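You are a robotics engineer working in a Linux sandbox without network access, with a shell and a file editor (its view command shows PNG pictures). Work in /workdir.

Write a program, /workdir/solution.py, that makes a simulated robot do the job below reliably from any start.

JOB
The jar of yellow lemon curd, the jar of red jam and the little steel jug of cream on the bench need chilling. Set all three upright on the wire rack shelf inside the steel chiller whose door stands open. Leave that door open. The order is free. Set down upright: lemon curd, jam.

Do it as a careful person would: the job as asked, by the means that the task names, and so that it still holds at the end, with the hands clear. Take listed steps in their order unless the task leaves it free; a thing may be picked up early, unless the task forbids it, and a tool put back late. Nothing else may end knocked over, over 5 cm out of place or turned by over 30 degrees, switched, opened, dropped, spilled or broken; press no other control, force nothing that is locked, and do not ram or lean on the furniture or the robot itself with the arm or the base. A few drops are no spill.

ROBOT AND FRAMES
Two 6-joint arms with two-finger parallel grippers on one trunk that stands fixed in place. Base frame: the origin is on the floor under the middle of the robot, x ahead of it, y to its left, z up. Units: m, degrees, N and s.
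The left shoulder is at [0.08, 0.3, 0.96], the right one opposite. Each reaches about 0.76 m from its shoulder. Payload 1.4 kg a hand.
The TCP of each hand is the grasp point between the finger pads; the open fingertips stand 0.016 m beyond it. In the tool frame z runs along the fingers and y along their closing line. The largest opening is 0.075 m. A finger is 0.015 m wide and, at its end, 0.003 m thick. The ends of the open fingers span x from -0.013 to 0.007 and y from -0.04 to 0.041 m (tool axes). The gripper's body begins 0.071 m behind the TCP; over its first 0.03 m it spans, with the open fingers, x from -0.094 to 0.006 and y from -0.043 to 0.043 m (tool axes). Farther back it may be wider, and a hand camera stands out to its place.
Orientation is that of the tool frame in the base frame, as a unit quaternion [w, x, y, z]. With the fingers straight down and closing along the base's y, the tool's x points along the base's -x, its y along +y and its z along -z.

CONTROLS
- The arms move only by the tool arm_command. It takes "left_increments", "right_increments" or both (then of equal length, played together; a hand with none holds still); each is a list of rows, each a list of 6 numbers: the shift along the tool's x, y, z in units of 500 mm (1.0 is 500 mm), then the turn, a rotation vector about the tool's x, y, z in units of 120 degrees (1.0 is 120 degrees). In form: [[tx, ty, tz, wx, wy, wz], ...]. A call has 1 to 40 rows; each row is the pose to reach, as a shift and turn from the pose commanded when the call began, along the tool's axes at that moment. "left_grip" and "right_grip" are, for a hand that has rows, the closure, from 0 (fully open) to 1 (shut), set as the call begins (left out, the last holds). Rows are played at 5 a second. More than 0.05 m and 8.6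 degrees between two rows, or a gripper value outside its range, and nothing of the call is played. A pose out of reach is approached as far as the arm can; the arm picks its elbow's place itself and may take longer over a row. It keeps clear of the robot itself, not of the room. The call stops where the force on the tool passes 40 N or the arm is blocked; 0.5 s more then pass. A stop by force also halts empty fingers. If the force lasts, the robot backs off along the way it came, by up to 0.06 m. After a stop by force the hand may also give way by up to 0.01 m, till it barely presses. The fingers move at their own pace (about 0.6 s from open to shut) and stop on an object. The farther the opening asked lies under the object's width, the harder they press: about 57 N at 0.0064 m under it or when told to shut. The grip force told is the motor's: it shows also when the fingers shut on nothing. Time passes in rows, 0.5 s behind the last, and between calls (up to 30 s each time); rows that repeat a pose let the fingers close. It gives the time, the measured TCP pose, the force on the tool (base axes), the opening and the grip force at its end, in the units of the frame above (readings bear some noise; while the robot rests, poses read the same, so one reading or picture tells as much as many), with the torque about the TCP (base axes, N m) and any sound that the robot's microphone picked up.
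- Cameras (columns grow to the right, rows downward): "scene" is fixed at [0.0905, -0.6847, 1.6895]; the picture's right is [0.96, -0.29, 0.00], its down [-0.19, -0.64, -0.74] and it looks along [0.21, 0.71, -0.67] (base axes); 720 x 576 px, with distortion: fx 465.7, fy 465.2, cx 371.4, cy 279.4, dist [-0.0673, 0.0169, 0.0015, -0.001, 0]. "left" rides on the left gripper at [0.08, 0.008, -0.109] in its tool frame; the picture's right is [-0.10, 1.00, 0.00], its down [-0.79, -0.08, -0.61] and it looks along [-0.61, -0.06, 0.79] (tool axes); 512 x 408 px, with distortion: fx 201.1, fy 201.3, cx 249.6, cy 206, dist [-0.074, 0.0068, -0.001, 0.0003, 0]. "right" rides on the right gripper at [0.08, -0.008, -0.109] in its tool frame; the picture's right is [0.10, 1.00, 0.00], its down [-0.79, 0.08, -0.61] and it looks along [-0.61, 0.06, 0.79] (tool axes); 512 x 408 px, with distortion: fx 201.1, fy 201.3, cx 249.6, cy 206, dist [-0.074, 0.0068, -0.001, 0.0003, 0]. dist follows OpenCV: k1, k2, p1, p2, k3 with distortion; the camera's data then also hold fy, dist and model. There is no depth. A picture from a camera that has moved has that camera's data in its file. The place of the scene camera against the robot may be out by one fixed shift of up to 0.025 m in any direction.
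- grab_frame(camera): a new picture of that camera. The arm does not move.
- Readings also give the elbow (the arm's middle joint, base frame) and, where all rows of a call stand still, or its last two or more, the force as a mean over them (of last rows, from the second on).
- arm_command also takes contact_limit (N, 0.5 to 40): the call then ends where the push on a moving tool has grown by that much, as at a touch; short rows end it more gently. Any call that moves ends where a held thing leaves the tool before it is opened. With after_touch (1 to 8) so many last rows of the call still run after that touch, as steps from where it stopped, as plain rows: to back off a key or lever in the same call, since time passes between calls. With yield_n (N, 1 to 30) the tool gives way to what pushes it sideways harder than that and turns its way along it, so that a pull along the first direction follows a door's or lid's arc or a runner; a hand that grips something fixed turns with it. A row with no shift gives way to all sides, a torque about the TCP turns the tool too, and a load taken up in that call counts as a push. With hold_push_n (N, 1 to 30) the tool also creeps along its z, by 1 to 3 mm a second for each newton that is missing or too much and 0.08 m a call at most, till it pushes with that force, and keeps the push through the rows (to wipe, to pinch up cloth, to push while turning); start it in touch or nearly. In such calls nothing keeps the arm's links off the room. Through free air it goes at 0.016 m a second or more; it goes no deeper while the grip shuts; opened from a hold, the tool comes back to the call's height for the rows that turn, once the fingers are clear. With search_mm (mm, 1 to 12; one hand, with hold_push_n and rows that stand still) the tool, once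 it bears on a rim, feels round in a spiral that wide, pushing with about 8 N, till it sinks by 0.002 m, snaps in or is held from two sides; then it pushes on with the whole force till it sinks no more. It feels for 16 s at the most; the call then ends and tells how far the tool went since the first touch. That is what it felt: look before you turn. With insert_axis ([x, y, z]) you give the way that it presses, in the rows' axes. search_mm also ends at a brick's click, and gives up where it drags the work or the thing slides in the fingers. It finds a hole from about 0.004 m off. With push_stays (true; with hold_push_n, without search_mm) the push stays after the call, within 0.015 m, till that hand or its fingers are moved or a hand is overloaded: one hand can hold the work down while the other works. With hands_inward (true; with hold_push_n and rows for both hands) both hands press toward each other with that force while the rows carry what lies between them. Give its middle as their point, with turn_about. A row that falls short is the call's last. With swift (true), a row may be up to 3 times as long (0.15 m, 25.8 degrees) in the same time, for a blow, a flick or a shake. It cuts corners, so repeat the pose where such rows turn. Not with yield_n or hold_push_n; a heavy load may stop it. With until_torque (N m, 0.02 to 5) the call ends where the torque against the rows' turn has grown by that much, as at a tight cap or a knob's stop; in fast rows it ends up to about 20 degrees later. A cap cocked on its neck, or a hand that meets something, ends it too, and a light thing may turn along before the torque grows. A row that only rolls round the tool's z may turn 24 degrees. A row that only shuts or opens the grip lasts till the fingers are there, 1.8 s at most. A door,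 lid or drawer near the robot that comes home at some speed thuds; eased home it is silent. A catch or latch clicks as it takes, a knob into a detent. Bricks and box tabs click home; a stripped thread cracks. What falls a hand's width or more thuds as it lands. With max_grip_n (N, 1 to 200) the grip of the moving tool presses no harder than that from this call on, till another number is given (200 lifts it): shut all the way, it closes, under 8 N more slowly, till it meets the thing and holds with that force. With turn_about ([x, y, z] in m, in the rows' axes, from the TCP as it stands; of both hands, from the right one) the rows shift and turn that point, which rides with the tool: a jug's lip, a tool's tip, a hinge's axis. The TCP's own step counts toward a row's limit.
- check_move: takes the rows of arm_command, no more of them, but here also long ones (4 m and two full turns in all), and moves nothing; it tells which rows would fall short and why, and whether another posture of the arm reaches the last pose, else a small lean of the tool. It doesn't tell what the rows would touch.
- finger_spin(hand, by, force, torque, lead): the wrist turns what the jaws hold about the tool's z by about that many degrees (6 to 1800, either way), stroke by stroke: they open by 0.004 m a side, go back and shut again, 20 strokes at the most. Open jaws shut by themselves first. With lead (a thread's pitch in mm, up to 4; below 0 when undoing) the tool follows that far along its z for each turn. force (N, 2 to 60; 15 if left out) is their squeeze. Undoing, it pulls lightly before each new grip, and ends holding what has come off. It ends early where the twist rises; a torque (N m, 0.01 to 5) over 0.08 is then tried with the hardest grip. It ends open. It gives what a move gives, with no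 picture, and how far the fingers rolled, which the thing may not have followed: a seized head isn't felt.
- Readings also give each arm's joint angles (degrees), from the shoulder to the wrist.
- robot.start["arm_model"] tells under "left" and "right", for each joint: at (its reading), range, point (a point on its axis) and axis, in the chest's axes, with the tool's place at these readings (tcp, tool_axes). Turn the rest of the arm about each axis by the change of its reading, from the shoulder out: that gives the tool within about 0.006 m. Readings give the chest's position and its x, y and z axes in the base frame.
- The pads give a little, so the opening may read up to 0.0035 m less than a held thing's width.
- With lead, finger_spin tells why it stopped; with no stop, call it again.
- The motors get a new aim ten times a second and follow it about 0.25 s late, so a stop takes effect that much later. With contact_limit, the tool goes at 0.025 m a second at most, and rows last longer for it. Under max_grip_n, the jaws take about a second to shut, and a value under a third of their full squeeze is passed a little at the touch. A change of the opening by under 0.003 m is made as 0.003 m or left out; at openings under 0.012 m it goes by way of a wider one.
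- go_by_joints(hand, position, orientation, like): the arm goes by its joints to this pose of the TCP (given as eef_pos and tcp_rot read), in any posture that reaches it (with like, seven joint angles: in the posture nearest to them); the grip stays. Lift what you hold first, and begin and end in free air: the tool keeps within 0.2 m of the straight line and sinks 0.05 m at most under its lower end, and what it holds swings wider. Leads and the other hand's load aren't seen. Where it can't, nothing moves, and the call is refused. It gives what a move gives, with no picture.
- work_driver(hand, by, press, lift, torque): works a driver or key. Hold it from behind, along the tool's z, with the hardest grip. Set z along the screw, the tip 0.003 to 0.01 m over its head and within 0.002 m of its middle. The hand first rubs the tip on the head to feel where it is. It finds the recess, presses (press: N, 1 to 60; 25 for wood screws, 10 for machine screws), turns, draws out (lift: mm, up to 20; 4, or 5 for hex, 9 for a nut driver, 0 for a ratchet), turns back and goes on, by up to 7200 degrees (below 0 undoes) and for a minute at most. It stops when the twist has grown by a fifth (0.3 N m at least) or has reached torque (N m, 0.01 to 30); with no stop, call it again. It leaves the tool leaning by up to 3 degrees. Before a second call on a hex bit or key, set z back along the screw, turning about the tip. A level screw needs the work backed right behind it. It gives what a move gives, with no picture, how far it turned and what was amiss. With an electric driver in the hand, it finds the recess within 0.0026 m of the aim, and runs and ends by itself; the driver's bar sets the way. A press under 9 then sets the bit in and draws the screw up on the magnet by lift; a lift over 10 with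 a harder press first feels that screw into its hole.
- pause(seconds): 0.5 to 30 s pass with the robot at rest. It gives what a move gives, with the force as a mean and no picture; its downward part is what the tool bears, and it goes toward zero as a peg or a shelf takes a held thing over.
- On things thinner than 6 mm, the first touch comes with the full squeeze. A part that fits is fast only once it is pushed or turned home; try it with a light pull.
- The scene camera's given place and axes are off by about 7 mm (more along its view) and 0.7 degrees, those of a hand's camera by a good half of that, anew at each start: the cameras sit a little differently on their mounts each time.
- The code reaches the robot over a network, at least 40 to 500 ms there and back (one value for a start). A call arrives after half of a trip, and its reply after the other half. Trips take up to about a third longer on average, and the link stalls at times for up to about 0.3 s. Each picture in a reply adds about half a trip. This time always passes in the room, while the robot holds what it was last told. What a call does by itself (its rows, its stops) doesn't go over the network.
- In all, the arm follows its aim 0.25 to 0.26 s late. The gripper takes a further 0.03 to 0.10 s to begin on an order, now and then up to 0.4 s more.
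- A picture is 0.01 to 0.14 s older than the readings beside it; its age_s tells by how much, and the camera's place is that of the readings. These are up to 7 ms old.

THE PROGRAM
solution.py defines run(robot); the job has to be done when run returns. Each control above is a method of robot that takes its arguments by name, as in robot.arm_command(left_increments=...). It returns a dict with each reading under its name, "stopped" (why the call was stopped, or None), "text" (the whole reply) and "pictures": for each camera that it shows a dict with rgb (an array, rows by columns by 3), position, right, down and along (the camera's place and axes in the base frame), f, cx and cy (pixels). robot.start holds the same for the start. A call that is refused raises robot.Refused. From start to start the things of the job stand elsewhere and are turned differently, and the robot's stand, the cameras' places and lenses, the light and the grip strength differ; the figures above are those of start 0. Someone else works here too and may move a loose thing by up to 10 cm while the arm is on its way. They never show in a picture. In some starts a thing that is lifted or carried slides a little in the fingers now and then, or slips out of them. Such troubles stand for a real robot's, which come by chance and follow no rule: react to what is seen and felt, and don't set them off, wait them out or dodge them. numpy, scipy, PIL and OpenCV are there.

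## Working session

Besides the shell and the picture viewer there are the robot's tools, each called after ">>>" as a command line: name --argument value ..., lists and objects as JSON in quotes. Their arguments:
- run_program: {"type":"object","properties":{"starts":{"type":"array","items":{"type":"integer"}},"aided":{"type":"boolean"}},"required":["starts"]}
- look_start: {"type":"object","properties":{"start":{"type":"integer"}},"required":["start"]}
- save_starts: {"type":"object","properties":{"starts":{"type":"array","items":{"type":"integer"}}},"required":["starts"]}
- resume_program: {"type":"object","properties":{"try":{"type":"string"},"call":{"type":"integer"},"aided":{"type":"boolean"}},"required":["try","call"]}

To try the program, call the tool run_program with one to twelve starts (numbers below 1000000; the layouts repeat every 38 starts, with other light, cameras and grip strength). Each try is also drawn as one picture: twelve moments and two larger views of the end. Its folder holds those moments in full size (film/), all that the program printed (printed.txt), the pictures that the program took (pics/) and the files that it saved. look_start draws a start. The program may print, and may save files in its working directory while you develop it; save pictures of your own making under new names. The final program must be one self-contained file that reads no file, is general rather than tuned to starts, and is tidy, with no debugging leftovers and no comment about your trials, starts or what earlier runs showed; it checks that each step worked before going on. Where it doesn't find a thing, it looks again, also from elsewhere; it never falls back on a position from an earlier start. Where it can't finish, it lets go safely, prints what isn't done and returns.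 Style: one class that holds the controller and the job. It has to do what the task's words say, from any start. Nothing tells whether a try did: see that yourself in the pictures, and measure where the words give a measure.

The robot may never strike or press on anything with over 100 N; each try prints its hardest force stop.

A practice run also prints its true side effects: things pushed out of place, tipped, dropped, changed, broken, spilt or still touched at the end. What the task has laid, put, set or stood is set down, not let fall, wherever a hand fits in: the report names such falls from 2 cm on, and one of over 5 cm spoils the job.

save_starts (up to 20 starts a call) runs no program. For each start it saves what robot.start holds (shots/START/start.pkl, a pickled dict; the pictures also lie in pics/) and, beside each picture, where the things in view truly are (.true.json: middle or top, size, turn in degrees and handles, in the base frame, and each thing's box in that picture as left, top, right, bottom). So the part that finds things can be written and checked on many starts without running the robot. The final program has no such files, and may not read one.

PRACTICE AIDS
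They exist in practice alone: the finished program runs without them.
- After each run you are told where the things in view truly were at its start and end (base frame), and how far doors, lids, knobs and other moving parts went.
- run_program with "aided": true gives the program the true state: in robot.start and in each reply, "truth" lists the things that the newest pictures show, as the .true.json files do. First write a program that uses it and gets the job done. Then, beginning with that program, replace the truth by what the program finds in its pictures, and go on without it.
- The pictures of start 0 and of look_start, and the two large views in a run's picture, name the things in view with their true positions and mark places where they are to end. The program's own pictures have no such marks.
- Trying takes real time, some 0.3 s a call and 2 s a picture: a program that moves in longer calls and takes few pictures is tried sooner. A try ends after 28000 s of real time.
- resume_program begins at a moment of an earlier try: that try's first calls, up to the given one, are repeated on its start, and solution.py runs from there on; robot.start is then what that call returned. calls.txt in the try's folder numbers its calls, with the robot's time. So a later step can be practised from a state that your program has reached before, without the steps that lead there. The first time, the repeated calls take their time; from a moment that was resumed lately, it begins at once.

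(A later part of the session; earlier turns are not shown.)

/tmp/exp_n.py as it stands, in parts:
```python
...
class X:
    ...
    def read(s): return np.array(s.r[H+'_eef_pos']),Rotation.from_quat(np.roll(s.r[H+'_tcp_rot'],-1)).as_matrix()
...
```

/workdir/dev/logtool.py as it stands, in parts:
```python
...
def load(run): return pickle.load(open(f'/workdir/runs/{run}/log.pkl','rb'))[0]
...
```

View /tmp/m1.png

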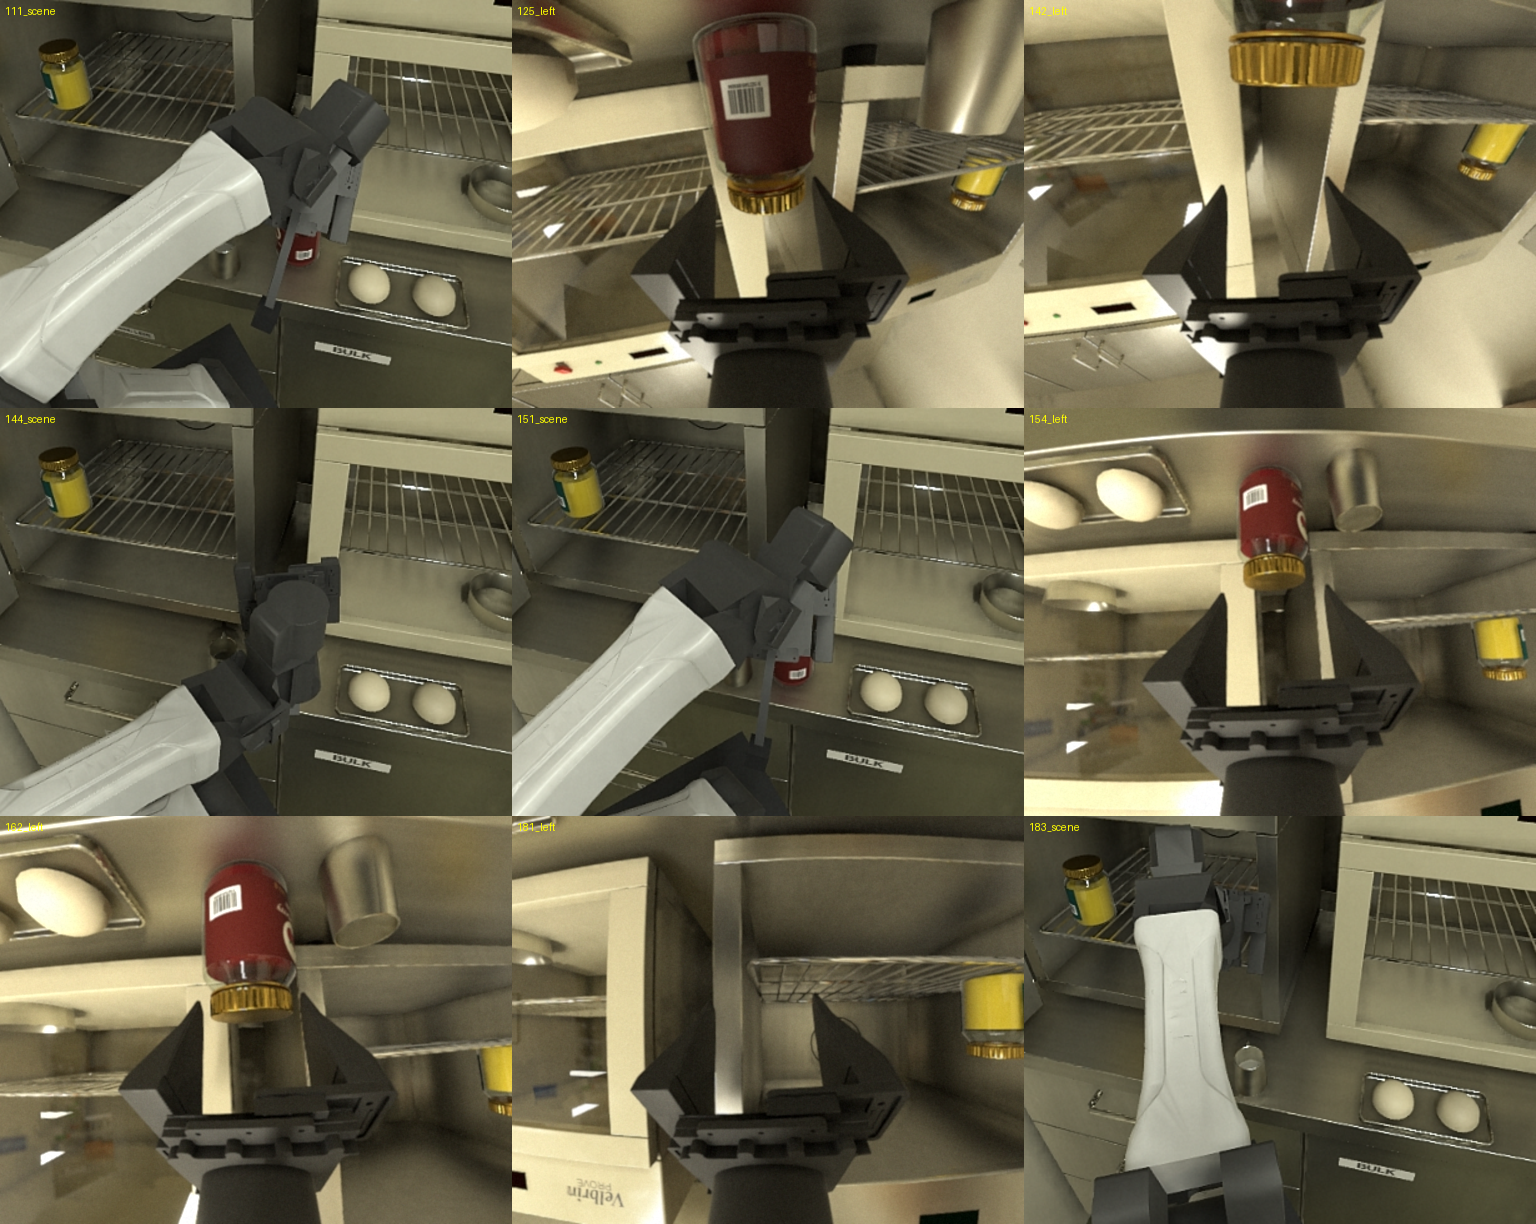

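```bash
cd /workdir && cat build.py && ls src dev && cat dev/tail*.py 2>/dev/null | head -120; grep -l "slipped" runs/*/printed.txt | while read f; do echo $f $(grep -c slipped $f); done | tail -70
```

```text
import sys,glob
src=''.join(open(f).read() for f in sorted(glob.glob('/workdir/src/*.py')))
mode=sys.argv[1]
parts={'truth':['tail','tail_truth','run_truth'],'dev':['tail','run_dev'],'final':['run_final']}[mode]
open('/workdir/core.py','w').write(src)
open('/workdir/solution.py','w').write(src+''.join(open(f'/workdir/dev/{p}.py').read() for p in parts))
dev:
calls.py
ev1.py
ev2.py
ev3.py
ev4.py
exp1_tail.py
exp2.py
exp3.py
exp4.py
exp5.py
exp6.py
exp_base.py
exp_block.py
exp_block2.py
exp_probe.py
faults.py
fuzz.py
logtool.py
mem.py
planall.py
r1.py
r2.py
rebuild.py
routes.py
run_dev.py
run_final.py
run_truth.py
scenes.py
show.py
show2.py
showlog.py
sub.py
t1.py
t2.py
tail.py
tail_truth.py

src:
a_geometry.py
b_vision.py
c_things.py
d_job.py


import pickle, time, traceback
TRUE = {'lemon curd': 'lemon curd jar', 'jam': 'strawberry jam jar', 'jug': 'little milk jug'}
def mm(v): return '(' + ' '.join(f'{x * 1e3:.0f}' for x in np.ravel(v)) + ')'


class Dev(ChillerJob):
    def setup(self):
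        self.log = []; self.T = {}; self.calls = []; self.lines = []; self.now = {}
        self.note(self.robot.start); self.frame()
    def frame(self):
        d = self.T.get('blast chiller door')
        if d and not hasattr(self, 'tyaw'):
            pv = np.array(d['pivot']); v = pv[:2] - np.array(d['centre'][:2])
            self.tyaw = round(np.degrees(np.arctan2(v[1], v[0]) - np.arctan2(.017, .247)) / 5) * 5
            self.torigin = (pv + turn('z', self.tyaw) @ [0.037, -0.246, 0]) * [1, 1, 0]
    def say(self, *a, loud=False):
        line = f"{self.state['time_s']:.0f} " + ' '.join(str(x) for x in a); self.lines.append(line)
        if loud: print(line)
    def note(self, r):
        now = {t['name']: t for t in r.get('truth') or []}
        for n, t in now.items():
            old = self.T.get(n)
            if old and 'centre' in t and not (self.held and TRUE[self.held.name] == n):
                d = np.subtract(t['centre'], old['centre'])
                if np.abs(d).max() > 0.004 and not (t['centre'][2] > 1.06 > old['centre'][2]) and not (n in TRUE.values() and old['centre'][2] > 1.06):
                    self.say('MOVED', n[:18], mm(d @ turn('z', getattr(self, 'tyaw', 0))), 'tilt', t.get('tilt'), self.stage(), loud=True)
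        self.T.update(now); self.frame(); return now
    def truth(self, name, T=None):
        t = (T or self.T).get(TRUE[name])
        if t is None or not hasattr(self, 'tyaw'): return None
        c = np.array(t['centre']); c[2] -= SHAPES[name].height / 2
        if name == 'jug': c -= 0.0095 * np.array([np.cos(np.radians(t['yaw'])), np.sin(np.radians(t['yaw'])), 0])
        return (c - self.torigin) @ turn('z', self.tyaw), t['yaw'] - self.tyaw, t['tilt']
    def picture(self, camera):
        r = self.robot.grab_frame(camera=camera); self.now = self.note(r); self.last = r['pictures'][camera]
        return self.last
    def record(self, camera, view):
        p = {k: v for k, v in self.last.items() if k != 'rgb'}; p['png'] = cv2.imencode('.png', self.last['rgb'])[1]
        self.log.append(dict(camera=camera, picture=p, position=view.position, axes=view.axes, fitted=view.fitted, free=np.packbits(view.free), stage=self.stage(),
            poses={h: self.pose(h) for h in SIDE}, opening={h: self.opening(h) for h in SIDE}, bias=dict(self.bias), room=(self.axes, self.origin), held=self.held and self.held.name, mount=self.mount,
            grip=self.held and self.held.grip, truth={n: self.truth(n) for n in TRUE}, fresh=[n for n in TRUE if TRUE[n] in self.now], belief={t.name: (t.foot, t.handle) for t in self.things}, time=self.state['time_s']))
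    def stage(self):
        return (['end'] + [f.name for f in traceback.extract_stack() if f.name in ('survey', 'pick', 'approach', 'put', 'work', 'recover', 'shift', 'set_down', 'draw_out', 'withdraw', 'park', 'step_clear')])[-1]
    def look(self, hand, *a, **k):
        before = self.bias[hand]
        view = super().look(hand, *a, **k); self.record(hand, view)
        self.say(f'#{len(self.log) - 1} look', self.stage(), hand, view.fitted, mm(self.bias[hand][0] - before[0]), Rotation.from_matrix(before[1].T @ self.bias[hand][1]).as_rotvec(degrees=True).round(1), loud=not view.fitted)
        return view
    def look_from_above(self):
        view = super().look_from_above(); self.record('scene', view); return view
    def compare(self, thing, what, limit):
        t = self.truth(thing.name)
        if thing.foot is None: return self.say(what, thing.name, 'LOST', loud=True)
        if t is None: return self.say(what, thing.name, thing.foot.round(3))
        e = thing.foot - t[0]; h = (thing.handle - t[1] + 180) % 360 - 180 if thing.shape is JUG and not thing.on_rack else 0
        self.say(what, thing.name, mm(e), f'handle {h:.0f}' if h else '', f'tilt {t[2]}' if t[2] else '', loud=TRUE[thing.name] in self.now and (np.abs(e).max() > limit or abs(h) > 25 and what == 'close'))
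    def survey(self, *a):
        super().survey(*a)
        for thing in self.things: self.compare(thing, 'survey', 0.02)
    def look_closely(self, hand, thing):
        ok = super().look_closely(hand, thing); self.compare(thing, 'close', 0.008); return ok
    def measure_sag(self, hand):
        sag = super().measure_sag(hand); t = self.truth(self.held.name)
        self.say('sag', self.held.name, mm(sag), t and (mm(foot_under(self.hold, self.pose(hand)) - t[0]), t[2]), loud=abs(sag) > 0.006); return sag
    def set_fingers(self, hand, opening):
        super().set_fingers(hand, opening); self.say('grip', opening, self.opening(hand), self.pose(hand).round(3))
    def plan(self, first=None):
        m = super().plan(first)
        self.say(f"PLAN {m.thing.name} {m.hand[0]} {m.risk:.2f} {'DRAW' if m.hold is m.thing.shape.draw else ''}{mm(m.grip[:2])} h{m.grip[3]:.0f} p{m.grip[4]:.0f} " + ('' if m.target is None else f"-> {'rack' if m.target[2] > RACK else 'RELAY'} {mm(m.target[1])} h{m.target[3]:.0f}"), loud=bool(first) and (m.risk > 0.4 or m.target[2] < RACK)); return m
    def route(self, hand, goal, wary=False):
        r = super().route(hand, goal, wary)
        g = self.gaps(hand, subdivide([self.pose(hand), *r], 0.01), self.obstacles(self.held), self.held).min(0)
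        self.say('route', self.stage(), hand, mm(g), np.array(r).round(2).tolist()); return r
    def send(self, hand, poses, lead):
        try:
            super().send(hand, poses, lead)
        finally:
            self.calls.append((self.state['time_s'], hand, self.stage(), poses[-1], self.pose(hand), lead[0], self.opening(hand), self.state[hand + '_contact_force'], self.held and self.held.name))
            self.slip_pose = poses[-1]
            extra = [l for l in self.state['text'].split('\n') if 'out of reach' in l or l.startswith('heard')]
            if extra or self.state['stopped']: self.say('TEXT', self.stage(), (self.state['stopped'] or '')[15:60], mm(poses[-1][:3]), [l[:12] + l[l.find('('):][:60] for l in extra], loud=True)
    def take(self, thing):
        t = self.truth(thing.name)
        if t is None: return False
        if thing.foot is not None and np.linalg.norm(t[0] - thing.foot) > 0.008: print('  differs', thing.name, ((t[0] - thing.foot) * 1e3).round(), 'tilt', t[2])
        thing.foot, thing.handle = t[:2]; return t[2] < 10
    def survey(self):
        for hand in SIDE: self.look(hand, (0.01, 0.045))
        self.look_from_above()
        for thing in self.things: self.take(thing)
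        self.clear_to = min(t.foot[1] for t in self.things) - 0.05
    def follow_thing(self, view, thing):
        return self.take(thing)
runs/016_start4/printed.txt 1
runs/016_start7/printed.txt 1
runs/016_start8/printed.txt 1
runs/016_start9/printed.txt 1
runs/022_start1/printed.txt 4
runs/022_start4/printed.txt 2
runs/024_start1/printed.txt 1
runs/029_start79/printed.txt 1
runs/042_start103/printed.txt 5
runs/042_start113/printed.txt 2
runs/042_start82/printed.txt 2
runs/043_start90/printed.txt 1
runs/043_start91/printed.txt 1
runs/043_start92/printed.txt 2
runs/043_start95/printed.txt 1
runs/049_start104/printed.txt 1
runs/049_start86/printed.txt 3
runs/052_start111/printed.txt 2
runs/052_start112/printed.txt 2
runs/052_start127/printed.txt 1
runs/053_start119/printed.txt 1
runs/053_start127/printed.txt 2
runs/053_start89/printed.txt 1
runs/055_start146/printed.txt 1
runs/055_start157/printed.txt 2
runs/055_start165/printed.txt 1
runs/055_start203/printed.txt 1
runs/056_start1004/printed.txt 1
runs/056_start1007/printed.txt 1
runs/056_start1009/printed.txt 2
```

```bash
cd /workdir && cat > dev/slips.py <<'E'
import glob,pickle,numpy as np,sys,os
np.set_printoptions(suppress=True,linewidth=200)
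carries=0
for f in sorted(glob.glob('runs/0[4-9]*/log.pkl')):
    try: log,calls=pickle.load(open(f,'rb'))
    except Exception as e: continue
    txt=open(os.path.dirname(f)+'/printed.txt').read()
    prev=None;t0=None
    for i,c in enumerate(calls):
        if len(c)<9: break
        t,h,st,goal,pose,lead,w,F,held=c
        if held and not prev: t0=t;p0=pose;carries+=1
        if prev and not held and st!='set_down':
            print(f[5:-8],prev,st,f't {t:.0f} since {t-t0:.1f} z {pose[2]-(0.938 if prev=="jug" else 1.0):.3f} prevz {calls[i-1][4][2]-(0.938 if prev=="jug" else 1.0):.3f} xy {pose[:2].round(3)} pitch {pose[4]:.0f} w {w} wprev {calls[i-1][6]}')
        prev=held
print(carries)
E
python dev/slips.py
```

```text
042_start103 jug pick t 369 since 2.6 z 0.010 prevz 0.009 xy [-0.051 -0.394] pitch 33 w 0.0115 wprev 0.0374
042_start103 jug pick t 424 since 2.7 z 0.011 prevz 0.009 xy [-0.052 -0.398] pitch 33 w 0.0115 wprev 0.0388
042_start103 jug pick t 590 since 2.5 z 0.009 prevz 0.009 xy [-0.052 -0.407] pitch 33 w 0.0112 wprev 0.0371
042_start103 jug pick t 646 since 2.5 z 0.012 prevz 0.009 xy [-0.051 -0.411] pitch 32 w 0.0109 wprev 0.0371
042_start113 jug pick t 361 since 12.2 z 0.087 prevz 0.023 xy [-0.015 -0.343] pitch 17 w 0.02 wprev 0.0364
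042_start113 jug pick t 589 since 11.4 z 0.076 prevz 0.015 xy [-0.028 -0.344] pitch 18 w 0.0146 wprev 0.0348
042_start82 jam put t 150 since 10.3 z 0.110 prevz 0.027 xy [-0.065 -0.448] pitch -4 w 0.0 wprev 0.063
042_start82 jam put t 197 since 8.7 z 0.098 prevz 0.022 xy [-0.065 -0.436] pitch -2 w 0.0 wprev 0.0628
043_start90 jug pick t 255 since 4.5 z 0.043 prevz 0.012 xy [-0.049 -0.354] pitch 14 w 0.0337 wprev 0.0485
043_start91 jam pick t 196 since 7.7 z 0.073 prevz 0.014 xy [-0.074 -0.536] pitch -3 w 0.0 wprev 0.0636
043_start92 lemon curd put t 70 since 8.9 z 0.116 prevz 0.052 xy [-0.067  0.093] pitch -3 w 0.0 wprev 0.063
043_start92 jug put t 263 since 12.0 z 0.166 prevz 0.132 xy [-0.068 -0.02 ] pitch 13 w 0.0295 wprev 0.0475
043_start95 jug put t 227 since 6.8 z 0.070 prevz 0.046 xy [-0.068 -0.09 ] pitch 15 w 0.0258 wprev 0.046
049_start104 lemon curd pick t 204 since 6.4 z 0.071 prevz 0.015 xy [-0.043 -0.175] pitch -1 w 0.0076 wprev 0.0631
049_start86 jam put t 156 since 10.1 z 0.097 prevz 0.050 xy [-0.074 -0.402] pitch -2 w 0.0 wprev 0.0634
049_start86 jug put t 279 since 5.8 z 0.072 prevz 0.027 xy [-0.07  -0.143] pitch 9 w 0.0356 wprev 0.0464
049_start86 jug put t 332 since 7.1 z 0.079 prevz 0.027 xy [-0.069 -0.101] pitch 13 w 0.0256 wprev 0.0479
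052_start111 jam put t 322 since 9.6 z 0.114 prevz 0.056 xy [-0.077 -0.443] pitch -5 w 0.0 wprev 0.0633
052_start111 jam put t 367 since 9.6 z 0.108 prevz 0.069 xy [-0.08  -0.442] pitch -9 w 0.0 wprev 0.064
052_start112 jam put t 74 since 8.2 z 0.110 prevz 0.026 xy [-0.068 -0.244] pitch 1 w 0.0 wprev 0.0629
052_start112 jug pick t 273 since 4.0 z 0.038 prevz 0.010 xy [-0.083 -0.136] pitch 9 w 0.0158 wprev 0.0465
052_start127 lemon curd put t 79 since 10.7 z 0.149 prevz 0.088 xy [-0.065  0.095] pitch -1 w 0.0 wprev 0.0637
053_start119 jug put t 314 since 6.3 z 0.062 prevz 0.033 xy [-0.075 -0.091] pitch 9 w 0.025 wprev 0.0471
053_start127 jug put t 95 since 7.9 z 0.114 prevz 0.030 xy [-0.075 -0.125] pitch 10 w 0.0269 wprev 0.0495
053_start127 lemon curd pick t 182 since 7.7 z 0.065 prevz 0.021 xy [-0.045  0.066] pitch -1 w 0.0 wprev 0.0623
053_start89 jug pick t 164 since 3.9 z 0.042 prevz 0.016 xy [-0.072 -0.143] pitch 9 w 0.0196 wprev 0.0482
055_start146 jug put t 214 since 6.8 z 0.054 prevz 0.036 xy [-0.075 -0.065] pitch 14 w 0.0139 wprev 0.0455
055_start157 lemon curd put t 146 since 5.9 z 0.082 prevz 0.029 xy [-0.068  0.053] pitch -3 w 0.0 wprev 0.0627
055_start157 jug pick t 329 since 2.8 z 0.036 prevz 0.016 xy [-0.059 -0.118] pitch 10 w 0.0343 wprev 0.0477
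055_start165 jam put t 465 since 12.8 z 0.075 prevz 0.020 xy [-0.058 -0.225] pitch -1 w 0.0 wprev 0.0632
055_start203 lemon curd put t 175 since 7.9 z 0.078 prevz 0.025 xy [-0.069  0.052] pitch -1 w 0.0 wprev 0.0636
214
```

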